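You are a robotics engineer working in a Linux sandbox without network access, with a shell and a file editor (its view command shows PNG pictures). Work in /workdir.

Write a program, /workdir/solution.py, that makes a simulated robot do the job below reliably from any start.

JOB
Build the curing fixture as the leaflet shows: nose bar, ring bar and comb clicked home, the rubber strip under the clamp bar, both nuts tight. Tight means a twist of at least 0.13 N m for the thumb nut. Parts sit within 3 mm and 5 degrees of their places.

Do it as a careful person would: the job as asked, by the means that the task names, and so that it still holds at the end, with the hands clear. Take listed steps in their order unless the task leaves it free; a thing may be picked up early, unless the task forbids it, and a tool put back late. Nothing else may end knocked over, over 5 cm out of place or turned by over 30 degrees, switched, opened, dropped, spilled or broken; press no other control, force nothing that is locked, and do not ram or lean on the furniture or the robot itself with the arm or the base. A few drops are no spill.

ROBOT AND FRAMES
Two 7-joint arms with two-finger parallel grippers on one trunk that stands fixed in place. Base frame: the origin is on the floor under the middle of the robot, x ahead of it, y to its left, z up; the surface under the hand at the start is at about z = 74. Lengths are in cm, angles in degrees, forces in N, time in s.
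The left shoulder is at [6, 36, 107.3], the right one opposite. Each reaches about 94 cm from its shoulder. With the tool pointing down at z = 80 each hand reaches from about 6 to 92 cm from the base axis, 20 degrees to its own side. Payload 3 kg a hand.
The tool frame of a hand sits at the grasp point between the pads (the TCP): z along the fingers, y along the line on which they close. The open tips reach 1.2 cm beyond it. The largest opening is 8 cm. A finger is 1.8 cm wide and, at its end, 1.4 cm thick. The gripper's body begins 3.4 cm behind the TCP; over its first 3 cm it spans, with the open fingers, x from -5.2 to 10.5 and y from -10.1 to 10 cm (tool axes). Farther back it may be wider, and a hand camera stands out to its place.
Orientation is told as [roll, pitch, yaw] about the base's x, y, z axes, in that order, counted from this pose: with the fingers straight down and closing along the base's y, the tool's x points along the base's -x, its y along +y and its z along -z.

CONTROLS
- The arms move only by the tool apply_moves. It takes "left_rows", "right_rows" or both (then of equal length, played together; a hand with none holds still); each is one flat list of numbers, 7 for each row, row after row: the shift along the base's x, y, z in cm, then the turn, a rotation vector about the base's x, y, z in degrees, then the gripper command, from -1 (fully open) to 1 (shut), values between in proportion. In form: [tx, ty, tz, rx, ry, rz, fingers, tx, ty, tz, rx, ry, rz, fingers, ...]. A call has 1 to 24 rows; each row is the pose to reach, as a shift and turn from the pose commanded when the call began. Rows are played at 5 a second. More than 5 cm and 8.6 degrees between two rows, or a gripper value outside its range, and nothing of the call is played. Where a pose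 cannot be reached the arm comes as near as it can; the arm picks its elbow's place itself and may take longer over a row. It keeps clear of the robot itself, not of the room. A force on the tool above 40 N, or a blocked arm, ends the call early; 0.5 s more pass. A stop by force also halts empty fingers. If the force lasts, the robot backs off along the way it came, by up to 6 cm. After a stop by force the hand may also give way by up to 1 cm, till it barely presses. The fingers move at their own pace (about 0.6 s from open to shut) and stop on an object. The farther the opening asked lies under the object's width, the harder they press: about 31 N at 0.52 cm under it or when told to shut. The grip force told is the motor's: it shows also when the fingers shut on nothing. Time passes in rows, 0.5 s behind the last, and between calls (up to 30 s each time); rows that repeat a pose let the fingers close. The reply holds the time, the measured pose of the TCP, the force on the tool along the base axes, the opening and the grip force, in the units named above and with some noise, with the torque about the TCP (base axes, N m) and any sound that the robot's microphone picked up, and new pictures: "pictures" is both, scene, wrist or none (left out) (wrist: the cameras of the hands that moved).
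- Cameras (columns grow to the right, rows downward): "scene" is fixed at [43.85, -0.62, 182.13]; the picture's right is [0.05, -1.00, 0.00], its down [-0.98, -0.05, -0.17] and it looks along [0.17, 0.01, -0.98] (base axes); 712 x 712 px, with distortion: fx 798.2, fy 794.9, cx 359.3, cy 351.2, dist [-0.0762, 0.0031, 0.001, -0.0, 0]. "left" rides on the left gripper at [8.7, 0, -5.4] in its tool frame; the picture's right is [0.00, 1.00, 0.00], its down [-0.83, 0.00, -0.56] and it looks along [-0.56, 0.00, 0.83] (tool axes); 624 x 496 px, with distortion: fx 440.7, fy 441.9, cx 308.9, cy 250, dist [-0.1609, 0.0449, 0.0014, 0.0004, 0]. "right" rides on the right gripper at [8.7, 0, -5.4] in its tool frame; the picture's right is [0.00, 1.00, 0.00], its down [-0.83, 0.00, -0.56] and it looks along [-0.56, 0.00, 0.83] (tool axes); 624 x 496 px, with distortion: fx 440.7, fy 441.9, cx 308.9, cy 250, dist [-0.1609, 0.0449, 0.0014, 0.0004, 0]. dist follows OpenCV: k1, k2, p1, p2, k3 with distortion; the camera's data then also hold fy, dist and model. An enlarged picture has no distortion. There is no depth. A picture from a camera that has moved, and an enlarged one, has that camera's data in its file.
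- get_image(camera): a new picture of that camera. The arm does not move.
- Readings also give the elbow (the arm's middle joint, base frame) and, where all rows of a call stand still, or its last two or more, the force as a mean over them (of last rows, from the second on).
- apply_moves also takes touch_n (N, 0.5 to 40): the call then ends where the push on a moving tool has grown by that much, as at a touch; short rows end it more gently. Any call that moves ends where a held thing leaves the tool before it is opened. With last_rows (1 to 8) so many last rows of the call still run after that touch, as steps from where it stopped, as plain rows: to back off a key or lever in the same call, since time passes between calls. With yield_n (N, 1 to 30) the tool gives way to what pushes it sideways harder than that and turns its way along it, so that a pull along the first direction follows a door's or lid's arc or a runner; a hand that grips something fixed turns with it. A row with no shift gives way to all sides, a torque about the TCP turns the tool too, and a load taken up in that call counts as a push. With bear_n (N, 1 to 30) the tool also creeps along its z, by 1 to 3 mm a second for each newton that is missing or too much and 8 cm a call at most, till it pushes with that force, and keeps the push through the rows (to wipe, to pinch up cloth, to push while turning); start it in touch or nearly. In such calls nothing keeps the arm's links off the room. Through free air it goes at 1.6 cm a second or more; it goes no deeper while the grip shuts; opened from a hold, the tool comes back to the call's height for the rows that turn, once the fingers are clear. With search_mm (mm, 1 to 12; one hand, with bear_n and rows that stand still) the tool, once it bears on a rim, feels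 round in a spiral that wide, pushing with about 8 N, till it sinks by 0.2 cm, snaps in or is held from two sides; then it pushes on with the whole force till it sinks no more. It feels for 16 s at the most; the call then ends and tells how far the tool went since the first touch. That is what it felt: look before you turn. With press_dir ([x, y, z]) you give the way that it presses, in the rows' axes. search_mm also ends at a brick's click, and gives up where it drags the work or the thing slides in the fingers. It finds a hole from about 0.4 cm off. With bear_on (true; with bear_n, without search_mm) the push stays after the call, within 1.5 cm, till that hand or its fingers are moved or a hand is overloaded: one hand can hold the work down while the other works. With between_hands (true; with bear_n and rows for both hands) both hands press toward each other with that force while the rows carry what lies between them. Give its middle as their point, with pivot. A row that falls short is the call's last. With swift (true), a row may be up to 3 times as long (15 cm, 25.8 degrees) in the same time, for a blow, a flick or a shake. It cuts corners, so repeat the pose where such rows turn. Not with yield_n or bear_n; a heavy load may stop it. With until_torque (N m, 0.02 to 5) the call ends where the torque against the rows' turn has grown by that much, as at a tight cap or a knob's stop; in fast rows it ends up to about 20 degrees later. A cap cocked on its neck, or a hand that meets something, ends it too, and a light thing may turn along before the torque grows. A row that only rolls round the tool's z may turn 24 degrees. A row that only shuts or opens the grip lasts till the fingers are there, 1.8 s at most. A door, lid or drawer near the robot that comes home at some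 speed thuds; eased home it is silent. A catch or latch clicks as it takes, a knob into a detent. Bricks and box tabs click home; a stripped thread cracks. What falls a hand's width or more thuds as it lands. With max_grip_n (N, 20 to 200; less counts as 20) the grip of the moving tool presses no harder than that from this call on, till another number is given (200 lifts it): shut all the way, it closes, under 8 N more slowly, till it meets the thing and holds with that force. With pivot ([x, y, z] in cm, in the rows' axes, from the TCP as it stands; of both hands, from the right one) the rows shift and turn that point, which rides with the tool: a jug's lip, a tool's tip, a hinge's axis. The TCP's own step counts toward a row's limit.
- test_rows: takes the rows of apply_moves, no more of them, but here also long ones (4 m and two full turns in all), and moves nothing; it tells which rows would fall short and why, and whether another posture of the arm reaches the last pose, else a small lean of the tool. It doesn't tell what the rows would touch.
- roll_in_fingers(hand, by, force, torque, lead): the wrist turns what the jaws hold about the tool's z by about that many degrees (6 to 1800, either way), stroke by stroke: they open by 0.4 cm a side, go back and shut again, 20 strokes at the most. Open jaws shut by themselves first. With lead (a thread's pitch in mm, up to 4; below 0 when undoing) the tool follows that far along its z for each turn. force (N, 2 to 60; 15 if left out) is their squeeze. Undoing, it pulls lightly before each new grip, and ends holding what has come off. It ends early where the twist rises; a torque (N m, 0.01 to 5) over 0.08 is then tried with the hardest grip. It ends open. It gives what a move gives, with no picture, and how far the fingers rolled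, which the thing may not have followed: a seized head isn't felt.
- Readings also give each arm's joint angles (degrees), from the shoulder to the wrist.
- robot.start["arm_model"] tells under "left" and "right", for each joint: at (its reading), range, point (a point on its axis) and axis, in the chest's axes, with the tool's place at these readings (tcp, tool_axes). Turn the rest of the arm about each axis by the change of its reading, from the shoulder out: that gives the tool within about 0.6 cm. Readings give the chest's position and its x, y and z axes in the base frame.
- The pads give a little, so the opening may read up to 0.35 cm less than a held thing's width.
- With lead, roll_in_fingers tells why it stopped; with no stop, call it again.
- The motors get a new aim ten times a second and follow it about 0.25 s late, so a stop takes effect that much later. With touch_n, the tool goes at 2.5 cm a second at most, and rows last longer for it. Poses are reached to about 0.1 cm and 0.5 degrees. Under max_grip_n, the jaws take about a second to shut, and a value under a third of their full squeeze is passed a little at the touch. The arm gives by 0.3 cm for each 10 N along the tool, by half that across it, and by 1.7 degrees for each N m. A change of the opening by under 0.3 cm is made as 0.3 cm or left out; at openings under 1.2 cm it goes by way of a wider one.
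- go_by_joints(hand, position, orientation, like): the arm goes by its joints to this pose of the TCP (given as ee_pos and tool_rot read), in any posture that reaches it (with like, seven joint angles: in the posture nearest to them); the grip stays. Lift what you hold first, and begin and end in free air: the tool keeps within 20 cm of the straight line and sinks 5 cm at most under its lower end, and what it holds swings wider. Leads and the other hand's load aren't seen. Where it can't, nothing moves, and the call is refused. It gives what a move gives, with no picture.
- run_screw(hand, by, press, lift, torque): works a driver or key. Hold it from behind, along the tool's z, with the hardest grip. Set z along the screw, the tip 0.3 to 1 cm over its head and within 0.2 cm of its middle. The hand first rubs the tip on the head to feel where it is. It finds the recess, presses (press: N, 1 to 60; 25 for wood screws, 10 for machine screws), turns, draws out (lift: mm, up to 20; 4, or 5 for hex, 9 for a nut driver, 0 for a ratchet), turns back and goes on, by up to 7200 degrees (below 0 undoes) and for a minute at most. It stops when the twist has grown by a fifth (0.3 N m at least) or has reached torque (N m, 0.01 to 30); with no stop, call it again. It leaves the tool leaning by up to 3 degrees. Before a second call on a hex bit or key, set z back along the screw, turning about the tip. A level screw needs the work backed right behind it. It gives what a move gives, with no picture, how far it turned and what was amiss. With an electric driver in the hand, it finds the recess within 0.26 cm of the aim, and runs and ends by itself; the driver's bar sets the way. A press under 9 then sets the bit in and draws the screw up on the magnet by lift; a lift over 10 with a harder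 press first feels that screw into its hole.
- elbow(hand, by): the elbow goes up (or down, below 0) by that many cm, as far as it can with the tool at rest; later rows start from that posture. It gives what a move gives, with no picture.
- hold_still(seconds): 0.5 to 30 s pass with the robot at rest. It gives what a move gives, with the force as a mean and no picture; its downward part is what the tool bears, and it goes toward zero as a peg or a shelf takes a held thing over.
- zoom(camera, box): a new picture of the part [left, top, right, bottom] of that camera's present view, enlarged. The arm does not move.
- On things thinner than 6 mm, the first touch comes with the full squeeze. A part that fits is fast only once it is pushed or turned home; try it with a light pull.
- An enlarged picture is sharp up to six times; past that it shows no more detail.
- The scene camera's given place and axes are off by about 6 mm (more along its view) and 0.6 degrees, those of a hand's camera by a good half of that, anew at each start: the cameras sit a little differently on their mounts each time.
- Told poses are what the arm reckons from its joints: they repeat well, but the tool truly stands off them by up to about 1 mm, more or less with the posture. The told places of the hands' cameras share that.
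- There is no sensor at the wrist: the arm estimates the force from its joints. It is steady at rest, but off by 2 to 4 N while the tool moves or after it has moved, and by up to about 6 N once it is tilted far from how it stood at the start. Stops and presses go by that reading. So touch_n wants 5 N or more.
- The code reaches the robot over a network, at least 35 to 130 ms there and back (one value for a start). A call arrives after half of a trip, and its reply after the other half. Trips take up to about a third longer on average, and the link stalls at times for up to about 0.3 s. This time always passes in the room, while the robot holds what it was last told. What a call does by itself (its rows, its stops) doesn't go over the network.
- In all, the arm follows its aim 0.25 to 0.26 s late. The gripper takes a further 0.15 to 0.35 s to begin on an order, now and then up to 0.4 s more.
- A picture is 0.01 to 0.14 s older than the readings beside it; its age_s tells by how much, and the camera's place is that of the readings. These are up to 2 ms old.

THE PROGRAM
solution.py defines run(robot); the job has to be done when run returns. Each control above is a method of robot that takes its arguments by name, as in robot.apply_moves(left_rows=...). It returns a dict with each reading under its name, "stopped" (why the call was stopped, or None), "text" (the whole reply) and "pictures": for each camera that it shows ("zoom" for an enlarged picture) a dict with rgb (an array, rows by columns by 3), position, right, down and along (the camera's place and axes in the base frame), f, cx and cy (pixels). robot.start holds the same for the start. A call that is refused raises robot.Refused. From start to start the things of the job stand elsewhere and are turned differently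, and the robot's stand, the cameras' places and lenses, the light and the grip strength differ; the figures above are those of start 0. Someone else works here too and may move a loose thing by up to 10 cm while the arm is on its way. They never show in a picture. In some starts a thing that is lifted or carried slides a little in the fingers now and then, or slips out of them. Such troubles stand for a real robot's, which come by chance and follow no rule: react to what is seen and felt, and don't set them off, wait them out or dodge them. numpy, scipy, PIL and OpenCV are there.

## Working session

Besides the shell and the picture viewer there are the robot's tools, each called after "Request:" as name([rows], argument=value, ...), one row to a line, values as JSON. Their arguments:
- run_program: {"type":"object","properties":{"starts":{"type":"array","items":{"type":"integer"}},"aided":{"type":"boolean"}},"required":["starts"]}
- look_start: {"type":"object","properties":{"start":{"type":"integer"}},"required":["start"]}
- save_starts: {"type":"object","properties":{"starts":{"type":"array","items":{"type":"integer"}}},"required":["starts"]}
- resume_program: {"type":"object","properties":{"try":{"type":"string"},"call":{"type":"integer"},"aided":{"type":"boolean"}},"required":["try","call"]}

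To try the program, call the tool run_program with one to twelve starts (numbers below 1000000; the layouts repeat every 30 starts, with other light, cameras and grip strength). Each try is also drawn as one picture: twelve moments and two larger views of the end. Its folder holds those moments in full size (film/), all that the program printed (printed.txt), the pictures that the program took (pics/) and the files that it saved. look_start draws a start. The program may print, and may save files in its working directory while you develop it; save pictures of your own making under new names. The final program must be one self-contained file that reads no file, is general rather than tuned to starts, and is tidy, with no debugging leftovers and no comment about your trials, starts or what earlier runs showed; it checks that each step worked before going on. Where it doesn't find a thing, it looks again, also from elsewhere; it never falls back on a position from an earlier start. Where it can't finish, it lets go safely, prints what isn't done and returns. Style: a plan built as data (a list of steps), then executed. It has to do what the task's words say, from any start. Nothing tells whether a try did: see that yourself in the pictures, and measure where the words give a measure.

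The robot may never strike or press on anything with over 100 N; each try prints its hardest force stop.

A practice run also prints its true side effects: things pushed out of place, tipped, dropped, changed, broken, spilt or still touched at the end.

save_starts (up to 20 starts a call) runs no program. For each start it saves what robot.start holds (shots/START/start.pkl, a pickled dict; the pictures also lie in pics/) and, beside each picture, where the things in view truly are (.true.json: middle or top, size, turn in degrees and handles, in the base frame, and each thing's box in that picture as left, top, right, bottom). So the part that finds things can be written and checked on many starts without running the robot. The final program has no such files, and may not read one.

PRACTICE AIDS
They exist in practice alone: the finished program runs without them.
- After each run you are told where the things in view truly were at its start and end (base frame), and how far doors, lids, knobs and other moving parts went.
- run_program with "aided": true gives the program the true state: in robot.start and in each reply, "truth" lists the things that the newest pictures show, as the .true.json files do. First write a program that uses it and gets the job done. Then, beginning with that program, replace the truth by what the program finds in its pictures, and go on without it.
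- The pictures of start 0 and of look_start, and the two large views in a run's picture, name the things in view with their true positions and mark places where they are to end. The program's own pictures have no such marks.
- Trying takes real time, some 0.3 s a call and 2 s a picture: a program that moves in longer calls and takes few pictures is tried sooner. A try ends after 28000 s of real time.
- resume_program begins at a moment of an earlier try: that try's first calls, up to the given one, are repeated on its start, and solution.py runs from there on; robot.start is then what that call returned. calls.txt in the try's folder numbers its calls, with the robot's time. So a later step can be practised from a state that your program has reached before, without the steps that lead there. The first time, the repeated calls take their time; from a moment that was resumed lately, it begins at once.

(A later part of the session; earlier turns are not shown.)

```bash
cd /workdir; ls; wc -l src/*.py; ls runs | tail -20
```

```text
__pycache__
old
pics
runs
shots
solution.py
src
start0
w
  104 src/a_geom.py
  219 src/b_shapes.py
  202 src/c_vision.py
  210 src/d_bench.py
  220 src/e_arms.py
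  107 src/f_place.py
  260 src/g_handle.py
  248 src/h_job.py
 1570 total
010_start1
011_start1
012_start1
013_start1
014_start1
015_start1
016_start3
016_start7
017_start3
018_start3
019_start3
020_start3
021_start3
021_start7
022_start0
022_start11
022_start20
022_start28
022_start3
022_start8
```

```bash
cd /workdir; cat src/a_geom.py src/b_shapes.py
```

```text
"""Builds the curing fixture of the leaflet with two arms and their hand cameras."""
import itertools
from dataclasses import dataclass, field

import cv2
import numpy as np
from scipy import ndimage
from scipy.optimize import least_squares
from scipy.spatial.transform import Rotation


class Trouble(Exception):
    """Something did not turn out as the step expected."""


# ---------------------------------------------------------------- poses (4 x 4, cm, degrees)


def shift(x=0.0, y=0.0, z=0.0):
    pose = np.eye(4)
    pose[:3, 3] = x, y, z
    return pose


def turn(x=0.0, y=0.0, z=0.0):
    """The pose that turns by this rotation vector."""
    pose = np.eye(4)
    pose[:3, :3] = cv2.Rodrigues(np.radians([x, y, z]).astype(float))[0]
    return pose


def nudge(six):
    """The pose made of a shift (first three numbers) and a rotation vector (last three)."""
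    return shift(*six[:3]) @ turn(*six[3:])


def inverse(pose):
    back = np.eye(4)
    back[:3, :3] = pose[:3, :3].T
    back[:3, 3] = -pose[:3, :3].T @ pose[:3, 3]
    return back


def carry(pose, points):
    return np.asarray(points, float) @ pose[:3, :3].T + pose[:3, 3]


def rotation_vector(pose):
    return Rotation.from_matrix(pose[:3, :3]).as_rotvec(degrees=True)


def offset(a, b):
    """The six numbers that nudge pose a onto pose b."""
    step = inverse(a) @ b
    return np.r_[step[:3, 3], rotation_vector(step)]


def difference(a, b):
    """Distance and angle between two poses."""
    six = offset(a, b)
    return np.linalg.norm(six[:3]), np.linalg.norm(six[3:])


def apart(a, b):
    """Distance between two poses, seen from above."""
    return np.linalg.norm((a - b)[:2, 3])


def heading(pose):
    """Direction of the pose's x axis, seen from above."""
    return np.degrees(np.arctan2(pose[1, 0], pose[0, 0]))


def at_height(pose, z):
    return shift(z=z - pose[2, 3]) @ pose


def level(pose, z):
    return shift(pose[0, 3], pose[1, 3], z) @ turn(z=heading(pose))


def unit(vectors):
    vectors = np.asarray(vectors, float)
    return vectors / np.maximum(np.linalg.norm(vectors, axis=-1, keepdims=True), 1e-9)


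def wrap(angle, period=360.0):
    return (angle + period / 2) % period - period / 2


def corners(pose, half):
    return carry(pose, np.array(list(itertools.product((-1, 1), repeat=3))) * half)


def box_points(low, high, step):
    """Points all over the surface of a box."""
    axes = [np.linspace(a, b, 1 + int(np.ceil((b - a) / step))) for a, b in zip(low, high)]
    points = np.array(list(itertools.product(*axes)))
    return points[(np.isclose(points, low) | np.isclose(points, high)).any(1)]


DOWN = turn(y=180)      # the tool with its fingers straight down and closing along y


# ---------------------------------------------------------------- the kit, as the leaflet draws it

BENCH = 74.0            # height of the bench top
PLATE_HEIGHT = 2.7      # of the plate's face over the bench
STUD_HEIGHT = 2.44      # over the plate's face, like the next two
PIN_HEIGHT = 0.73
POCKET_HEIGHT = 0.62
POCKET_WIDTH = 1.76
POCKET_Y = -1.4
THREAD_PITCH = 0.08


class Shape:
    """Edge points to look for in pictures, and boxes that hide what lies behind them."""

    def __init__(self):
        self.points, self.tangents = np.zeros((0, 3)), np.zeros((0, 3))
        self.radii = np.zeros(0)        # not 0 on a rod, whose edge lies this far to the side
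        self.solids = []

    def add(self, points, tangents, radius=0.0):
        self.points = np.vstack([self.points, points])
        self.tangents = np.vstack([self.tangents, unit(np.broadcast_to(tangents, np.shape(points)))])
        self.radii = np.r_[self.radii, np.full(len(points), radius)]

    def line(self, a, b, radius=0.0, step=0.2):
        a, b = np.array(a, float), np.array(b, float)
        count = max(1, round(np.linalg.norm(b - a) / step))
        self.add(a + np.outer((np.arange(count) + 0.5) / count, b - a), b - a, radius)

    def rectangle(self, half_x, low_y, high_y, z):
        for x in (-half_x, half_x):
            self.line((x, low_y, z), (x, high_y, z), step=0.12)
        for y in (low_y, high_y):
            self.line((-half_x, y, z), (half_x, y, z))

    def circle(self, x, y, z, radius, count):
        angle = np.linspace(0, 2 * np.pi, count, endpoint=False)
        c, s = np.cos(angle), np.sin(angle)
        self.add(np.c_[x + radius * c, y + radius * s, np.full(count, z)], np.c_[-s, c, np.zeros(count)])

    def rod(self, x, y, low, high, radius):
        for side in (-radius, radius):
            self.line((x, y, low), (x, y, high), side, step=0.12)

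    def solid(self, low, high):
        self.solids.append((shift(*np.add(low, high) / 2), np.subtract(high, low) / 2))

    def placed_solids(self, pose, grow=0.0):
        return [(pose @ place, half + grow) for place, half in self.solids]

    def joined(self, other, pose):
        """A new shape: this one with the other one added at the pose."""
        shape = Shape()
        shape.points = np.vstack([self.points, carry(pose, other.points)])
        shape.tangents = np.vstack([self.tangents, other.tangents @ pose[:3, :3].T])
        shape.radii = np.r_[self.radii, other.radii]
        shape.solids = self.solids + other.placed_solids(pose)
        return shape


def plate_shape():
    """Origin in the middle of the face; x along the bars, y toward the nose bar's pins."""
    shape = Shape()
    for z in (0, -0.7):
        shape.line((-5.0, -6.19, z), (5.0, -6.19, z))
        shape.line((-4.4, 6.19, z), (4.4, 6.19, z))
        for s in (-1, 1):
            shape.line((5.49 * s, -5.7, z), (5.49 * s, -0.1, z))
            shape.line((5.49 * s, 0, z), (4.89 * s, 1.2, z))
            shape.line((4.89 * s, 1.3, z), (4.89 * s, 5.7, z))
    for s in (-1, 1):
        for x, y in ((4.0, 4.8), (2.7, 1.6)):
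            shape.rod(s * x, y, 0.08, 0.5, 0.25)
            shape.circle(s * x, y, PIN_HEIGHT, 0.155, 10)
            shape.solid((s * x - 0.12, y - 0.12, 0), (s * x + 0.12, y + 0.12, PIN_HEIGHT))
        shape.rod(4.2 * s, -4.7, 0.1, STUD_HEIGHT - 0.3, 0.255)
        shape.circle(4.2 * s, -4.7, STUD_HEIGHT, 0.15, 10)
        shape.solid((4.2 * s - 0.15, -4.85, 0), (4.2 * s + 0.15, -4.55, STUD_HEIGHT))
    front, back = POCKET_Y - POCKET_WIDTH / 2, POCKET_Y + POCKET_WIDTH / 2
    for z in (0, POCKET_HEIGHT):
        shape.rectangle(4.63, front, back, z)
    shape.solid((-5.49, -6.19, -0.7), (5.49, 0, 0))
    shape.solid((-4.89, -6.19, -0.7), (4.89, 6.19, 0))
    shape.solid((-4.63, front, -0.1), (4.63, back, POCKET_HEIGHT))
    return shape


def bar_shape(size, hole_x, hole_radius):
    half = np.array(size) / 2 - 0.01
    shape = Shape()
    for z in (-half[2], half[2]):
        shape.rectangle(half[0], -half[1], half[1], z)
        for s in (-1, 1):
            shape.circle(s * hole_x, 0, z, hole_radius, 20)
    for sx, sy in itertools.product((-1, 1), repeat=2):
        shape.line(half * (sx, sy, -1), half * (sx, sy, 1), step=0.15)
    shape.solid(-half, half)
    return shape


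def comb_shape():
    """Teeth along +z."""
    shape = Shape()
    for s in (-1, 1):
        shape.line((-4.2, 0.52 * s, -0.87), (4.2, 0.52 * s, -0.87))
        shape.line((4.27 * s, -0.45, -0.87), (4.27 * s, 0.45, -0.87), step=0.12)
        for x in (-4.3, 4.3):
            shape.line((x, 0.54 * s, -0.8), (x, 0.54 * s, 0.4), step=0.12)
    for x in np.arange(-8, 9) * 0.526:
        shape.line((x, -0.45, 0.89), (x, 0.45, 0.89), step=0.3)
        for sx, sy in itertools.product((-1, 1), repeat=2):
            shape.line((x + 0.1 * sx, 0.54 * sy, 0.45), (x + 0.1 * sx, 0.54 * sy, 0.8))
    shape.solid((-4.3, -0.54, -0.87), (4.3, 0.54, 0.87))
    return shape


def nut_shape():
    """Its thread along z."""
    shape = Shape()
    for z in (-0.7, 0.7):
        shape.circle(0, 0, z, 0.277, 24)
    shape.circle(0, 0, 0.7, 0.92, 48)
    shape.rod(0, 0, -0.5, 0.5, 0.94)
    shape.solid((-0.64, -0.64, -0.7), (0.64, 0.64, 0.7))
    return shape


@dataclass(eq=False)
class Kind:
    """A kind of part: origin in its middle, x along it, z up when it is built in."""
    name: str
    size: tuple
    shape: Shape
    tint: tuple             # log of red and of blue over green
    rolls: tuple            # the turns about x in which it can lie and look different
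    grip_height: float      # of the finger tips over its foot
    striped: bool = False   # on its upper face
    count: int = 1


def bar(name, size, hole_x, tint, grip_height=0.25, striped=False):
    return Kind(name, size, bar_shape(size, hole_x, 0.29), tint, (0, 90), grip_height, striped)


NOSE_BAR = bar("nose bar", (9.3, 2.0, 0.9), 4.0, (0.0, 0.05), striped=True)
RING_BAR = bar("ring bar", (8.04, 1.22, 0.9), 2.7, (0.15, -0.7), 0.5, striped=True)
STRIP = bar("rubber strip", (10.4, 1.62, 0.8), 4.2, (0.5, -0.4))
CLAMP_BAR = bar("clamp bar", (10.4, 1.6, 0.8), 4.2, (-0.35, 0.45))
COMB = Kind("comb", (8.6, 1.1, 1.8), comb_shape(), (0.0, 0.0), (0, 90, -90, 180), 0.85)
NUT = Kind("thumb nut", (1.88, 1.88, 1.4), nut_shape(), (0.0, 0.0), (0, 90), 0.55, count=2)
PLATE = Kind("plate", (11.0, 12.4, 2 * PLATE_HEIGHT), plate_shape(), (0.25, 0.05), (0,), PLATE_HEIGHT + 0.15)
KINDS = (PLATE, NOSE_BAR, RING_BAR, COMB, STRIP, CLAMP_BAR, NUT)


@dataclass(eq=False)
class Thing:
    """A part somewhere; it lies rolled about the x axis of its pose."""
    kind: Kind
    pose: np.ndarray
    roll: int = 0
    score: float = 0.0      # how well a picture bore it out
    mounted: list = field(default_factory=list)     # (shape, pose) of what is built onto it
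    sure: bool = True       # False where it may have moved since it was seen
    in_view: tuple = ()     # of a load: its pose in the camera's frame, and how the camera saw it when it was gripped

    @property
    def size(self):
        return np.abs(turn(x=self.roll)[:3, :3]) @ self.kind.size

    @property
    def round(self):
        return self.kind is NUT and self.roll == 0

    @property
    def width(self):
        """Where the fingers take it; they take the plate by the comb's pocket."""
        return POCKET_WIDTH if self.kind is PLATE else self.size[1]

    @property
    def resting_height(self):
        return BENCH + self.size[2] / 2

    @property
    def shape(self):
        shape = Shape().joined(self.kind.shape, turn(x=self.roll))
        for other, pose in self.mounted:
            shape = shape.joined(other, pose)
        return shape

    def boxes(self):
        """The room that it takes up, as (pose, half size)."""
        return self.shape.placed_solids(self.pose) if self.kind is PLATE else [(self.pose, self.size / 2)]


@dataclass(frozen=True)
class Seat:
    """A part's place on the plate."""
    kind: Kind
    x: float
    y: float
    foot: float     # height of the part's foot over the plate's face when it is home
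    laid: float     # the same when it has only been laid on
    mouth: float    # height of the pins, studs or pocket that take it
    drop: float = 0.0   # it is let go this much higher, where the fingers have room to open

    def pose(self, foot):
        return shift(self.x, self.y, foot + self.kind.size[2] / 2)


NOSE_SEAT = Seat(NOSE_BAR, 0, 4.8, 0.07, 0.2, PIN_HEIGHT)
RING_SEAT = Seat(RING_BAR, 0, 1.6, 0.07, 0.2, PIN_HEIGHT, drop=0.33)
COMB_SEAT = Seat(COMB, 0, POCKET_Y, 0.07, 0.2, POCKET_HEIGHT)
STRIP_SEAT = Seat(STRIP, 0, -4.7, 0.0, 0.0, STUD_HEIGHT)
CLAMP_SEAT = Seat(CLAMP_BAR, 0, -4.7, 0.8, 0.8, STUD_HEIGHT)
NUT_SEATS = [Seat(NUT, x, -4.7, 1.66, 2.12, STUD_HEIGHT) for x in (-4.2, 4.2)]
CLICK_SEATS = [NOSE_SEAT, RING_SEAT, COMB_SEAT]
```

```bash
cd /workdir; cat src/c_vision.py
```

```text
# ---------------------------------------------------------------- pictures and edge fitting


class View:
    """A picture with its camera; `mount` corrects the told place of the camera."""

    def __init__(self, picture, mount, fingers=()):
        self.fingers = list(fingers)    # solids that stand in the view
        self.rgb = np.asarray(picture["rgb"])
        self.told = shift(*picture["position"])
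        axes = np.array([picture["right"], picture["down"], picture["along"]], float).T
        self.told[:3, :3] = Rotation.from_matrix(axes).as_matrix()
        self.pose = self.told @ mount
        self.focal = np.array([picture["f"], picture.get("fy", picture["f"])], float)
        self.centre = np.array([picture["cx"], picture["cy"]], float)
        self.dist = np.array(picture.get("dist", np.zeros(5)), float)
        self.size = np.array(self.rgb.shape[1::-1])
        self._smooth = {}

    def pixels(self, local):
        """Pixels of points given in the camera's frame."""
        depth = np.maximum(local[..., 2], 1e-3)
        x, y = local[..., 0] / depth, local[..., 1] / depth
        if self.dist.any():
            k1, k2, p1, p2, k3 = self.dist
            r2 = np.minimum(x * x + y * y, 1.5)
            gain = 1 + r2 * (k1 + r2 * (k2 + r2 * k3))
            x, y = (x * gain + 2 * p1 * x * y + p2 * (r2 + 2 * x * x),
                    y * gain + p1 * (r2 + 2 * y * y) + 2 * p2 * x * y)
        return np.stack([x, y], -1) * self.focal + self.centre

    def project(self, points):
        return self.pixels(carry(inverse(self.pose), points))

    def inside(self, pixels, margin=0):
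        return np.all((pixels >= margin) & (pixels <= self.size - 1 - margin), axis=-1)

    def smooth(self, blur):
        """Log brightness and two colour ratios: a shadow changes little but the first."""
        blur = round(max(blur, 0.8) * 4) / 4
        if blur not in self._smooth:
            r, g, b = np.moveaxis(np.log(cv2.GaussianBlur(self.rgb.astype(np.float32), (0, 0), blur) + 30), -1, 0)
            self._smooth[blur] = np.dstack([(r + g + b) / 3, 2.5 * (r - g), 1.2 * (b - (r + g) / 2)])
        return self._smooth[blur]

    def tint(self):
        """Log of red and of blue over green."""
        r, g, b = np.moveaxis(np.log(cv2.GaussianBlur(self.rgb.astype(np.float32), (0, 0), 1.2) + 12), -1, 0)
        return np.dstack([r - g, b - g])


def sample(image, pixels):
    flat = pixels.reshape(-1, 2).astype(np.float32)
    count = len(flat)
    flat = np.vstack([flat, np.zeros((-count % 1024, 2), np.float32)]).reshape(-1, 1024, 2)
    values = cv2.remap(image, flat, None, cv2.INTER_LINEAR, borderMode=cv2.BORDER_REPLICATE)
    return values.reshape(-1, *image.shape[2:])[:count].reshape(*pixels.shape[:-1], *image.shape[2:])


def hidden(eye, points, solids):
    """Which points the solids, each (pose, half size), hide from the eye."""
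    result = np.zeros(len(points), bool)
    for pose, half in solids:
        back = inverse(pose)
        start = carry(back, eye)
        way = carry(back, points) - start
        way[np.abs(way) < 1e-9] = 1e-9
        a, b = (-half - start) / way, (half - start) / way
        near, far = np.minimum(a, b).max(1), np.maximum(a, b).min(1)
        result |= (near < far) & (near < 1) & (far > 0)
    return result


def visible_edges(view, shape, pose, blockers=()):
    """Edge points that the view should show, with their tangents, in the shape's frame."""
    eye = carry(inverse(pose), view.pose[:3, 3])
    points = shape.points + shape.radii[:, None] * unit(np.cross(shape.tangents, eye - shape.points))
    keep = view.inside(view.project(carry(pose, points)), 4) & (carry(inverse(view.pose) @ pose, points)[:, 2] > 1)
    keep &= np.abs(np.sum(unit(points - eye) * shape.tangents, 1)) < 0.96
    keep &= ~hidden(eye, points, shape.placed_solids(np.eye(4), -0.03))
    keep &= ~hidden(view.pose[:3, 3], carry(pose, points), view.fingers + list(blockers))
    return points[keep], shape.tangents[keep]


def edge_normals(view, local, local_tangents):
    pixels = view.pixels(local)
    along = unit(view.pixels(local + 0.01 * local_tangents) - pixels)
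    return pixels, np.stack([-along[..., 1], along[..., 0]], -1)


@dataclass
class Matches:
    """Edge points of a shape and the picture's edges that were found beside them."""
    view: View
    points: np.ndarray
    normals: np.ndarray
    targets: np.ndarray
    found: np.ndarray
    scale: np.ndarray       # pixels a cm

    def misses(self, pose, camera=None):
        """How far, in cm, each point lies from its edge."""
        local = carry(inverse(self.view.pose if camera is None else camera) @ pose, self.points)
        return (np.sum(self.view.pixels(local) * self.normals, 1) - self.targets) / self.scale


def match_edges(view, shape, pose, reach, blockers=()):
    """Looks across each visible edge point, up to `reach` cm, for the picture's edge."""
    points, tangents = visible_edges(view, shape, pose, blockers)
    if not len(points):
        return None
    to_camera = inverse(view.pose) @ pose
    local = carry(to_camera, points)
    pixels, normals = edge_normals(view, local, tangents @ to_camera[:3, :3].T)
    scale = view.focal[0] / local[:, 2]
    blur = max(1.0, 0.015 * np.median(scale))
    span = np.maximum(reach * scale, 2.0)
    steps = np.arange(-np.ceil(span.max()) - 2, np.ceil(span.max()) + 3)
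    along = normals[:, ::-1] * [1, -1]
    lines = pixels[:, None] + steps[:, None] * normals[:, None]
    profile = sum(sample(view.smooth(blur), lines + k * blur * along[:, None]) for k in (-2, -1, 0, 1, 2)) / 5
    slope = np.linalg.norm(profile[:, 2:] - profile[:, :-2], axis=2) * blur
    left, mid, right = slope[:, :-2], slope[:, 1:-1], slope[:, 2:]
    offset = steps[2:-2] + 0.5 * (left - right) / np.minimum(left - 2 * mid + right, -1e-9)
    peak = (mid >= left) & (mid > right) & (mid > 0.045) & (np.abs(steps[2:-2]) <= span[:, None])
    worth = np.where(peak, np.sqrt(mid) * np.exp(-np.minimum((offset / span[:, None]) ** 2, 9)), 0)
    best = worth.argmax(1)
    rows = np.arange(len(points))
    found = worth[rows, best] > 0
    targets = np.sum(pixels * normals, 1) + np.where(found, offset[rows, best], 0)
    return Matches(view, points, normals, targets, found, scale)


def adjust(match, misses, spread, start=None, reaches=(0.25, 0.15, 0.08, 0.05)):
    """Robust least squares over parameters whose prior spread is given (0 keeps one fixed).

    match(x, reach) gives a list of Matches; misses(x, matches) their misses in cm.
    """
    spread = np.asarray(spread, float)
    free = np.flatnonzero(spread)
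    x = np.zeros(len(spread)) if start is None else np.array(start, float)
    for reach in reaches:
        matches = match(x, reach)
        found = np.concatenate([m.found for m in matches] + [np.zeros(0, bool)])
        if found.sum() < 8:
            break
        for _ in range(4):
            miss = misses(x, matches)
            slopes = np.stack([(misses(x + 1e-3 * np.eye(len(x))[i], matches) - miss) / 1e-3 for i in free], 1)
            weight = found / (1 + (miss / (0.3 * reach)) ** 2) ** 2 / 0.04 ** 2
            normal = slopes.T @ (slopes * weight[:, None]) + np.diag(spread[free] ** -2.0)
            x[free] -= np.linalg.solve(normal, slopes.T @ (weight * miss) + x[free] / spread[free] ** 2)
    return x


def fit_pose(views, shape, pose, spread, blockers=(), reaches=(0.25, 0.15, 0.08, 0.05)):
    """Moves the shape, about its own axes, onto the edges in the views."""
    def match(x, reach):
        return [m for v in views if (m := match_edges(v, shape, pose @ nudge(x), reach, blockers))]

    def misses(x, matches):
        moved = pose @ nudge(x)
        return np.concatenate([m.misses(moved) for m in matches])

    return pose @ nudge(adjust(match, misses, spread, reaches=reaches))


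def support(views, shape, pose, blockers=(), within=0.045):
    """The share of the visible edge points that lie on an edge of the pictures."""
    hits = [m.found & (np.abs(m.misses(pose)) < np.maximum(within, 1.4 / m.scale))
            for v in views if (m := match_edges(v, shape, pose, within, blockers))]
    hits = np.concatenate(hits + [np.zeros(0, bool)])
    return hits.sum() / max(len(hits), 20)


def search_pose(view, shape, pose, nudges, grain, blockers=()):
    """Of the nudged poses, the one whose edges meet the most contrast within about `grain` cm."""
    points, tangents = visible_edges(view, shape, pose, blockers)
    if len(points) < 8:
        return pose
    every = max(1, len(points) // 160)
    points, tangents = points[::every], tangents[::every]
    to_camera = inverse(view.pose) @ pose
    blur = max(1.0, 0.6 * grain * view.focal[0] / np.median(carry(to_camera, points)[:, 2]))
    image = view.smooth(blur)
    nudges = np.asarray(nudges, float)
    scores = []
    for batch in np.array_split(nudges, 1 + len(nudges) // 1000):
        axes = to_camera[:3, :3] @ Rotation.from_rotvec(batch[:, 3:], degrees=True).as_matrix()
        local = points @ axes.transpose(0, 2, 1) + carry(to_camera, batch[:, :3])[:, None]
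        pixels, normals = edge_normals(view, local, tangents @ axes.transpose(0, 2, 1))
        step = np.linalg.norm(sample(image, pixels + blur * normals) - sample(image, pixels - blur * normals), axis=2)
        scores.append(np.mean(step / (step + 0.2) * view.inside(pixels), 1))
    return pose @ nudge(nudges[np.concatenate(scores).argmax()])


def grid(x=(0, 1), y=(0, 1), z=(0, 1), roll=(0, 1), pitch=(0, 1), yaw=(0, 1)):
    """All nudges within each (range, step)."""
    axes = [np.arange(-round(span / step), round(span / step) + 1) * step for span, step in (x, y, z, roll, pitch, yaw)]
    return np.array(list(itertools.product(*axes)))
```

```bash
cd /workdir; cat src/d_bench.py
```

```text
# ---------------------------------------------------------------- the bench, as a map

CELL = 0.2
MAP_CORNER = np.array([22.0, -66.0])
MAP_SIZE = (420, 660)
GROUND = np.dstack([MAP_CORNER + CELL * np.moveaxis(np.indices(MAP_SIZE), 0, -1), np.full(MAP_SIZE, BENCH + 0.4)])
GREY_OVER_BENCH = np.array([0.18, 0.09])    # tint of a grey thing less that of the green top
LEAFLET_SLOPE, LEAFLET_HEIGHT = 2.75, 28.0  # it is a tent that leans away from the robot
CLUTTER_HEIGHT = 6.5                        # taken for all other things that are no part of the job


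def cells(points):
    """Row and column of the map under each point."""
    index = np.rint((np.asarray(points)[..., :2] - MAP_CORNER) / CELL).astype(int)
    return tuple(np.moveaxis(np.clip(index, 0, np.subtract(MAP_SIZE, 1)), -1, 0))


def distance_to(mask):
    return CELL * cv2.distanceTransform((~mask).astype(np.uint8), cv2.DIST_L2, cv2.DIST_MASK_PRECISE)


def grown(mask, radius):
    return distance_to(mask) <= radius + CELL / 4


def thicker_than(mask, width):
    return grown(~grown(~mask, width / 2), width / 2)


def widened(heights, margin):
    size = 2 * round(margin / CELL) + 1
    return cv2.dilate(heights.astype(np.float32), cv2.getStructuringElement(cv2.MORPH_ELLIPSE, (size, size)))


def footprint(pose, half):
    mask = np.zeros(MAP_SIZE, np.uint8)
    outline = cv2.convexHull(np.int32(np.c_[cells(corners(pose, half))[::-1]]))
    return cv2.fillConvexPoly(mask, outline, 1).astype(bool)


def patches(mask):
    labels, count = ndimage.label(mask)
    return (labels == k for k in range(1, count + 1))


def fit_resting(view, thing, span, blockers=()):
    """Where a thing that rests on the bench lies, within `span` of its pose, and how well the view bears that out."""
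    shape, swing = thing.shape, 0 if thing.round else 3
    nudges = grid(x=(span, 0.15), y=(span, 0.15), yaw=(2 * swing, 2))
    pose = search_pose(view, shape, thing.pose, nudges, 0.12, blockers)
    pose = fit_pose([view], shape, pose, [1, 1, 0.3, 0.2, 0.2, swing], blockers)
    sight = (pose - view.pose)[:3, 3]
    rested = shift(*sight * (thing.resting_height - pose[2, 3]) / sight[2]) @ pose
    return level(rested, thing.resting_height), support([view], shape, pose, blockers)


def fit_plate(view, plate, span):
    """The plate's pose in a view whose camera may be a centimetre off its told place."""
    shape, pose = plate.shape, plate.pose
    pose = search_pose(view, shape, pose, grid(x=(span, 0.3), y=(span, 0.3), z=(1.2, 0.6), yaw=(6, 3)), 0.3)
    pose = search_pose(view, shape, pose, grid(x=(0.6, 0.12), y=(0.6, 0.12), z=(0.75, 0.25), yaw=(2, 1)), 0.12)
    return fit_pose([view], shape, pose, [1, 1, 1, 0.5, 0.5, 3])


def fit_mount(views, seen, plate):
    """The plate's pose and the camera's correction that make all views agree; `seen` is the plate in each."""
    shape = plate.shape

    def placed(x):
        return plate.pose @ shift(x[0], x[1]) @ turn(z=x[2])

    def disagreement(x):
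        return np.concatenate([offset(placed(x), view.told @ nudge(x[3:]) @ pose) * [1, 1, 0.5, 0.1, 0.1, 0.3]
                               for view, pose in zip(views, seen)] + [0.03 * x[3:]])

    def match(x, reach):
        for view in views:
            view.pose = view.told @ nudge(x[3:])
        return [m for view in views if (m := match_edges(view, shape, placed(x), reach))]

    def misses(x, matches):
        return np.concatenate([m.misses(placed(x), m.view.told @ nudge(x[3:])) for m in matches])

    rough = least_squares(disagreement, np.zeros(9))
    if np.abs(rough.fun).max() > 0.4:
        raise Trouble("the views of the plate do not agree")
    x = adjust(match, misses, [5, 5, 5, 0.6, 0.6, 0.6, 0.4, 0.4, 0.4], rough.x, (0.15, 0.08, 0.05))
    return placed(x), nudge(x[3:])


def stripe_contrast(view, size, pose):
    """How much the brightness ripples along the middle of a bar's upper face."""
    along = np.arange(-2.0, 2.0, 0.02)
    points = carry(pose, np.c_[along, 0 * along, 0 * along + size[2] / 2])
    brightness = sample(view.smooth(1), view.project(points))[:, 0]
    return np.median(np.abs(brightness - ndimage.uniform_filter1d(brightness, 25)))


def guesses(view, points, tint, kinds, mounted):
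    """The things whose size and tint would make this patch of the map."""
    middle, sides, angle = cv2.minAreaRect(points.astype(np.float32))
    angle += 90 * (sides[1] > sides[0])
    eye = view.pose[:3, 3]
    for kind, roll in ((kind, roll) for kind in kinds for roll in kind.rolls):
        thing = Thing(kind, np.eye(4), roll)
        scale = (eye[2] - thing.resting_height) / (eye[2] - GROUND[0, 0, 2])
        excess = np.sort(sides) * scale - np.sort(thing.size[:2])
        strength = np.clip(tint @ kind.tint / max(np.dot(kind.tint, kind.tint), 1e-6), 0.1, 1.6)
        off_colour = 0 if kind is PLATE else np.linalg.norm(tint - strength * np.array(kind.tint))
        if excess.min() < -0.8 or excess.max() > 1.0 + 0.6 * thing.size[2] or off_colour > 0.22:
            continue
        x, y = eye[:2] + (middle - eye[:2]) * scale
        for extra in (0, 90, 180, 270) if kind is PLATE else (0, 90) if kind is NUT and roll else (0,):
            pose = shift(x, y, thing.resting_height) @ turn(z=angle + extra)
            yield Thing(kind, pose, roll, -off_colour / 2, mounted if kind is PLATE else [])


def identify(view, candidates):
    """The candidate that an enlarged view bears out best, if any is."""
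    for thing in candidates:
        thing.pose, score = fit_resting(view, thing, 1.2 if thing.kind is PLATE else 0.75)
        thing.score += score
    return max((thing for thing in candidates if thing.score > 0.5), key=lambda thing: thing.score, default=None)


class Bench:
    """Where the top was seen bare, and which things of the job lie on it."""

    def __init__(self):
        self.seen = np.zeros(MAP_SIZE, bool)
        self.bare = np.zeros(MAP_SIZE, bool)
        self.own_tint = {}      # of the top, by camera
        self.plate = None
        self.mounted = []       # (shape, pose) of what is built onto the plate
        self.parts = []         # the loose ones

    def study(self, view, camera, enlarge):
        """Takes in a wide view; enlarge(points) gives a closer picture of what is not known yet."""
        pixels = view.project(GROUND)
        seen = view.inside(pixels, 3)
        seen[seen] = ~hidden(view.pose[:3, 3], GROUND[seen], [(pose, half + 0.8) for pose, half in view.fingers])
        tint = sample(view.tint(), pixels)
        if camera not in self.own_tint:
            self.own_tint[camera] = np.median(tint[seen & (np.abs(GROUND[..., 0] - 54) < 18)], 0)
        tint -= self.own_tint[camera]
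        covered = ndimage.binary_fill_holes(seen & (np.linalg.norm(tint, axis=2) > 0.09))
        self.seen |= seen
        self.bare |= seen & ~covered
        gone = seen & ~grown(covered, 0.8)
        self.parts = [part for part in self.parts if not gone[cells(part.pose[:3, 3])]]

        large = thicker_than(covered, 4.4)
        small = thicker_than(covered & ~grown(large, 0.2), 0.6)
        rim = grown(~seen, 0.4)
        for mask, kinds in ((large, KINDS[:1]), (small, KINDS[1:])):
            for patch in patches(mask):
                if patch.sum() < 30 or (patch & rim).any():
                    continue
                colour = np.median(tint[patch], 0) - GREY_OVER_BENCH
                candidates = list(guesses(view, GROUND[patch][:, :2], colour, kinds, self.mounted))
                if candidates and not any(map(self.knows, candidates)):
                    thing = identify(enlarge(corners(candidates[0].pose, candidates[0].size / 2 + 2)), candidates)
                    if thing:
                        self.note(thing)

    def knows(self, thing):
        return any(known.kind is thing.kind and known.sure and apart(known.pose, thing.pose) < 1.2
                   and (thing.kind is NUT or abs(wrap(heading(known.pose) - heading(thing.pose), 180)) < 8)
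                   for known in self.things())

    def note(self, thing):
        if thing.kind is PLATE:
            self.plate = thing
        else:
            self.parts = [part for part in self.parts if apart(part.pose, thing.pose) > 1.5] + [thing]
            for surplus in sorted(self.of_kind(thing.kind), key=lambda part: part.sure)[:-thing.kind.count]:
                self.parts.remove(surplus)
        self.bare |= footprint(thing.pose, thing.size / 2 + (2.5 if thing.kind is PLATE else 1.2))

    def remove(self, thing):
        if thing is self.plate:
            self.plate = None
        else:
            self.parts.remove(thing)

    def things(self):
        return self.parts + ([self.plate] if self.plate else [])

    def of_kind(self, kind):
        return [thing for thing in self.things() if thing.kind is kind]

    def heights(self, without=()):
        """How high things stand over each cell, with a margin round them."""
        other = thicker_than(self.seen & ~self.bare, 1.0) & (GROUND[..., 0] > 40)
        large = thicker_than(other, 7.5) & (GROUND[..., 0] > 68)
        large = ndimage.binary_propagation(large, mask=other & grown(large, 6.0))
        depth = CELL * np.cumsum(np.maximum.accumulate(large, axis=0), axis=0)
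        height = np.where(depth > 0, np.minimum(LEAFLET_SLOPE * depth, LEAFLET_HEIGHT), CLUTTER_HEIGHT * other)
        height = BENCH + widened(height, 1.4)
        for thing in self.things():
            for pose, half in () if thing in without else thing.boxes():
                mask = footprint(pose, half + [0.45, 0.45, 0])
                height[mask] = np.maximum(height[mask], corners(pose, half)[:, 2].max())
        return height

    def room(self, without=()):
        """How far each cell lies from everything but bare bench, and from what is tall."""
        heights = self.heights(without)
        taken = thicker_than(~self.bare, 1.0) | (heights > BENCH + 0.1)
        return distance_to(taken), distance_to(heights > BENCH + CLUTTER_HEIGHT + 0.5)
```

```bash
cd /workdir; cat src/e_arms.py src/f_place.py
```

```text
# ---------------------------------------------------------------- the arms

HANDS = ("left", "right")
SIDE = {"left": 1, "right": -1}
TIPS = 1.2              # the finger tips reach this far beyond the TCP
HALF_FINGER = 0.9       # half a finger's width
CAMERA = shift(8.7, 0, -5.4) @ turn(y=-34.25) @ turn(z=90)
HAND_POINTS = np.vstack([box_points((-2.5, -10.2, -10.8), (2.5, 10.2, -3.4), 1.0),
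                         box_points((-5.2, -3.0, -8.0), (-2.5, 3.0, -4.4), 1.0),
                         box_points((2.5, -2.8, -8.2), (11.0, 2.8, -4.8), 1.0),
                         box_points((-6.0, -6.0, -33.0), (6.0, 6.0, -11.0), 3.0)])


def other(hand):
    return "left" if hand == "right" else "right"


def shoulder(hand):
    return np.array([6.0, 36.0 * SIDE[hand], 107.3])


def bearing(hand, point):
    """Direction from the shoulder to the point, seen from above."""
    x, y = (np.asarray(point)[:2] - shoulder(hand)[:2])
    return np.degrees(np.arctan2(y, x))


def easy_yaw(hand, point):
    """The tool's yaw there with the last joint in the middle of its range."""
    return bearing(hand, point) - 45 * SIDE[hand]


def swivel(hand, tool):
    """How far the last joint stands from the middle of its range."""
    _, _, z, w = Rotation.from_matrix((tool @ DOWN)[:3, :3]).as_quat()
    return wrap(np.degrees(2 * np.arctan2(z, w)) - easy_yaw(hand, tool[:3, 3]))


def stretch(hand, tool):
    """Distance from the shoulder to the wrist."""
    way = shoulder(hand) - carry(tool, (0, 0, -20.7))
    return np.linalg.norm(way - 8.8 * unit(way - (way @ tool[:3, 2]) * tool[:3, 2]))


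def comfortable(hand, tool):
    return stretch(hand, tool) < 70.3 and abs(swivel(hand, tool)) < 140


def leaning(lean):
    """The tool leaning toward its camera's side by this angle, with the tips' lowest edge at height 0."""
    return shift(z=HALF_FINGER * abs(np.sin(np.radians(lean)))) @ turn(y=-lean) @ DOWN @ shift(z=-TIPS)


def viewpoint(point, yaw, pitch, distance):
    """The tool's pose with its camera aimed at the point."""
    camera = turn(z=yaw) @ turn(y=pitch) @ DOWN @ CAMERA
    camera[:3, 3] = np.array(point) - distance * camera[:3, 2]
    return camera @ inverse(CAMERA)


def between(a, b, step, angle):
    """Poses from a (left out) to b, no farther apart than `step` cm and `angle` degrees."""
    distance, swing = difference(a, b)
    count = max(1, int(np.ceil(max(distance / step, swing / angle))))
    vector = rotation_vector(inverse(a) @ b)
    return [shift(*(b - a)[:3, 3] * k / count) @ a @ turn(*vector * k / count) for k in range(1, count + 1)]


def sweep(hand, a, b):
    """Poses from a to b that turn the way round that the wrist can go."""
    yaws = [easy_yaw(hand, pose[:3, 3]) + swivel(hand, pose) for pose in (a, b)]
    tilts = [turn(z=-yaw) @ shift(*-pose[:3, 3]) @ pose for yaw, pose in zip(yaws, (a, b))]
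    tilt = rotation_vector(inverse(tilts[0]) @ tilts[1])
    count = int(max(difference(a, b)[0] / 3.2, np.hypot(yaws[1] - yaws[0], np.linalg.norm(tilt)) / 6.5)) + 1
    return [shift(*(a + t * (b - a))[:3, 3]) @ turn(z=yaws[0] + t * (yaws[1] - yaws[0])) @ tilts[0] @ turn(*t * tilt)
            for t in np.linspace(0, 1, count + 1)]


def finger_solids(tool, opening):
    solids = []
    for s in (-1, 1):
        solids.append((tool @ shift(0, s * (opening / 2 + 0.68), 0.25), np.array([0.95, 0.7, 0.95])))
        solids.append((tool @ shift(0, s * (opening / 2 + 1.4), -2.0), np.array([1.15, 1.15, 1.4])))
    return solids


def outline(opening, load=None):
    """Points all over a hand and its load, in the tool's frame."""
    solids = finger_solids(np.eye(4), opening) + ([(load.pose, load.size / 2)] if load else [])
    return np.vstack([HAND_POINTS] + [carry(pose, box_points(-half, half, 0.7)) for pose, half in solids])


def headroom(heights, points, tool):
    """How far the tool could sink before one of its points meets something."""
    placed = carry(tool, points)
    return np.min(placed[:, 2] - heights[cells(placed)])


class Arms:
    """The robot's controls, in terms of poses."""

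    def __init__(self, robot):
        self.robot = robot
        self.reading = robot.start
        self.aim = {hand: self.pose(hand) for hand in HANDS}
        self.asked = dict.fromkeys(HANDS, 8.0)          # opening of the fingers
        self.mount = dict.fromkeys(HANDS, np.eye(4))    # correction of the told camera place
        self.load = dict.fromkeys(HANDS)                # a Thing, with its pose in the tool's frame
        self.latched = 0                                # clicks heard, less catches heard to let go

    def pose(self, hand):
        pose = shift(*self.reading[f"{hand}_ee_pos"])
        pose[:3, :3] = Rotation.from_euler("xyz", self.reading[f"{hand}_tool_rot"], degrees=True).as_matrix()
        return pose @ DOWN

    def opening(self, hand):
        return self.reading[f"{hand}_width"]

    def push(self, hand):
        """The upward force on the tool."""
        return self.reading[f"{hand}_force"][2]

    def call(self, control, **arguments):
        reply = getattr(self.robot, control)(**arguments)
        if "left_ee_pos" in reply:
            self.reading = reply
        heard = str(reply.get("heard"))
        self.latched = max(0, self.latched + heard.count("snap") - heard.count("pop"))
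        return reply

    def rows(self, hand, poses):
        start = self.aim[hand]
        fingers = np.clip(1 - self.asked[hand] / 4, -1, 1)
        return {f"{hand}_rows": [float(v) for pose in poses
                                 for v in (*(pose - start)[:3, 3], *rotation_vector(pose @ inverse(start)), fingers)]}

    def reaches(self, hand, poses):
        picks = np.unique(np.linspace(0, len(poses) - 1, 24).round().astype(int))
        return "fall short" not in self.call("test_rows", **self.rows(hand, [poses[k] for k in picks]))["text"]

    def play(self, hand, poses, **options):
        """One call; afterwards the aim is where the arm was sent, or where it stopped."""
        reply = self.call("apply_moves", **self.rows(hand, poses), **options)
        distance, angle = difference(poses[-1], self.pose(hand))
        astray = reply["stopped"] or "bear_n" in options or distance > 0.25 or angle > 1.0
        self.aim[hand] = self.pose(hand) if astray else poses[-1]
        if self.load[hand] and self.opening(hand) < 0.4:
            raise Trouble(f"the {self.load[hand].kind.name} slipped out of the {hand} hand")
        if reply["stopped"] and not options:
            raise Trouble(f"the {hand} arm was stopped: {reply['stopped']}")
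        return reply

    def move(self, hand, *targets, step=3.5, **options):
        """Straight from target to target; tells whether one of the options ended it early."""
        poses = [self.aim[hand]]
        for target in targets:
            poses += between(poses[-1], target, step, 7.0)
        return any(self.play(hand, poses[k:k + 24], **options)["stopped"] for k in range(1, len(poses), 24))

    def rise(self, hand, height):
        self.move(hand, shift(z=height) @ self.aim[hand], step=2.0)

    def settle(self, hand, target):
        """Goes to the target and takes out what the arm's friction leaves over."""
        self.move(hand, target, step=1.0)
        for _ in range(2):
            distance, angle = difference(self.pose(hand), target)
            if distance < 0.05 and angle < 0.35:
                return
            self.aim[hand] = self.pose(hand)
            self.move(hand, target)
        if difference(self.pose(hand), target)[0] > 0.3:
            raise Trouble(f"the {hand} hand does not get to its place")

    def descend(self, hand, target):
        """Goes down to a target where nothing should be in the way."""
        if self.move(hand, target, step=0.5, touch_n=9):
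            raise Trouble(f"the {hand} hand met something on its way down")

    def set_fingers(self, hand, opening):
        self.asked[hand] = opening
        self.play(hand, [self.aim[hand]] * 3)

    def grip(self, hand, width):
        self.set_fingers(hand, 0)
        if not -0.4 < self.opening(hand) - width < 0.2:
            raise Trouble(f"the {hand} hand shut to {self.opening(hand)} cm on a part of {width:.1f} cm")

    def release(self, hand, play):
        """Opens by this much; gives what was held, with its pose in the base frame."""
        thing, self.load[hand] = self.load[hand], None
        thing.pose = self.pose(hand) @ thing.pose
        self.set_fingers(hand, self.opening(hand) + play)
        return thing

    def free_hand(self, point):
        """The hand to look at a point with: the nearer one, unless it is full and the other will do."""
        hand = "left" if point[1] > 0 else "right"
        return other(hand) if self.load[hand] and abs(point[1]) < 16 and point[0] < 66 else hand

    def load_solids(self, hand):
        load = self.load[hand]
        return [(self.pose(hand) @ load.pose, load.size / 2 + 0.08)] if load else []

    def look(self, hand, points=None, past_load=False):
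        """A picture from the hand's camera, enlarged round the points if there are any."""
        if points is None:
            picture = self.call("get_image", camera=hand)["pictures"][hand]
        else:
            whole = View(self.robot.start["pictures"][hand], self.mount[hand])
            whole.pose = self.pose(hand) @ CAMERA @ self.mount[hand]
            pixels = np.clip(whole.project(points), 0, whole.size)
            middle = (pixels.min(0) + pixels.max(0)) / 2
            half = np.maximum(np.ptp(pixels, axis=0) / 2, 55)
            box = np.clip([middle - half, middle + half], 0, whole.size).ravel()
            picture = self.call("zoom", camera=hand, box=[int(v) for v in box])["pictures"]["zoom"]
        hiding = finger_solids(self.pose(hand), self.opening(hand)) + (self.load_solids(hand) if past_load else [])
        return View(picture, self.mount[hand], hiding)


# ---------------------------------------------------------------- getting about and looking

PARKED = {hand: shift(58, 37 * SIDE[hand], 104) @ DOWN for hand in HANDS}
LOOKOUTS = ((50, 22), (78, 30), (78, 8), (50, 0), (50, -24), (78, -34), (78, -10))
MORE_LOOKOUTS = ((64, -14), (66, -36), (52, -36), (48, -12), (48, 12), (52, 38), (66, 38), (64, 14))
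CLEARANCE = 1.6         # of a travelling hand over what it passes
GOOD_FIT = 0.5          # share of a shape's edges that a picture has to show


class Workplace:
    """Moves the hands over the bench and keeps track of what lies on it."""

    def __init__(self, robot):
        self.arms = Arms(robot)
        self.bench = Bench()

    def route(self, hand, goal):
        """Poses from over the hand to over the goal that clear all things; round the leaflet if need be."""
        arms = self.arms
        heights = widened(self.bench.heights(), 1.8)
        points = outline(max(arms.asked[hand], arms.opening(hand)), arms.load[hand])
        ends = [arms.aim[hand], goal]
        drawn_back = [shift(x=min(0, 54 - pose[0, 3])) @ pose for pose in ends]
        routes = []
        for detour, stops in ((0, ends), (3, [ends[0], *drawn_back, ends[1]])):
            poses = [pose for a, b in zip(stops, stops[1:]) for pose in sweep(hand, a, b)]
            floor = max(pose[2, 3] - headroom(heights, points, pose) for pose in poses) + CLEARANCE
            cost = max(floor, min(pose[2, 3] for pose in ends)) + detour
            routes.append((cost, [at_height(pose, max(pose[2, 3], floor)) for pose in poses]))
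        return min(routes, key=lambda route: route[0])[1]

    def travel(self, hand, goal, alone=True):
        arms = self.arms
        if alone:
            self.park(other(hand))
        poses = self.route(hand, goal)
        for stage in (poses[:1], poses, [goal]):
            if len(stage) > 1 or difference(arms.aim[hand], stage[0])[0] > 0.05:
                arms.move(hand, *stage)
        distance, angle = difference(arms.pose(hand), goal)
        if distance > 1.0 or angle > 4:
            raise Trouble(f"the {hand} hand does not get where it was sent")

    def park(self, hand):
        if difference(self.arms.aim[hand], PARKED[hand])[0] > 1.5:
            self.travel(hand, PARKED[hand], alone=False)

    def look_over(self, x, y):
        """Studies the bench round this point from high up."""
        x, y = np.clip(x, 48, 80), np.clip(y, -36, 38)
        arms, hand = self.arms, self.arms.free_hand((x, y))
        self.travel(hand, viewpoint((x, y, BENCH), 0, np.interp(x, (50, 78), (20, 5)), 44))
        self.bench.study(arms.look(hand, past_load=True), hand, lambda points: arms.look(hand, points, past_load=True))

    def survey(self):
        for place in LOOKOUTS:
            self.look_over(*place)
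        for kind in KINDS:
            self.locate(kind, kind.count)

    def locate(self, kind, count=1):
        """Loose things of this kind; looks for them where they were last, then all over."""
        places = [thing.pose[:2, 3] for thing in self.bench.of_kind(kind)] + [*MORE_LOOKOUTS, *LOOKOUTS]
        while len(found := [thing for thing in self.bench.of_kind(kind) if thing.sure]) < count:
            if not places:
                raise Trouble(f"the {kind.name} is nowhere to be seen")
            self.look_over(*places.pop(0))
        return found

    def plate(self):
        return self.locate(PLATE)[0]

    def sight(self, view, thing, span, blockers=()):
        """Corrects the pose of a thing on the bench from a close view."""
        pose, thing.score = fit_resting(view, thing, span, blockers)
        thing.sure = thing.score > GOOD_FIT
        if not thing.sure:
            raise Trouble(f"the {thing.kind.name} is not where it was")
        thing.pose = pose

    def sight_plate(self, hand, view):
        """The plate's exact pose in a close view."""
        plate, blockers = self.bench.plate, self.arms.load_solids(hand)
        self.sight(view, plate, 0.75, blockers)
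        for shape, pose in plate.mounted:
            blockers += shape.placed_solids(plate.pose @ pose, 0.04)
        exact = fit_pose([view], PLATE.shape, plate.pose, [1, 1, 0.05, 0.1, 0.1, 3], blockers, (0.12, 0.08, 0.05))
        plate.pose = level(exact, plate.resting_height)
        return exact

    def calibrate(self, hand):
        """Finds how the hand's camera truly sits, from views of the plate from all round."""
        arms, plate = self.arms, self.plate()
        views, seen = [], []
        for swing, pitch, aside in ((85, 0, 0), (0, 20, 7), (0, 20, -7), (-85, 0, 0)):
            middle = plate.pose[:3, 3]
            self.travel(hand, viewpoint(middle, easy_yaw(hand, middle) + swing, pitch, 23) @ shift(y=aside))
            view = arms.look(hand, corners(plate.pose, plate.size / 2 + 1.5))
            pose = fit_plate(view, plate, 2.1)
            plate.sure = support([view], plate.shape, pose) > GOOD_FIT
            if not plate.sure:
                raise Trouble("the plate is not where it was")
            views.append(view)
            seen.append(inverse(view.told) @ pose)
        plate.pose, arms.mount[hand] = fit_mount(views, seen, plate)
```

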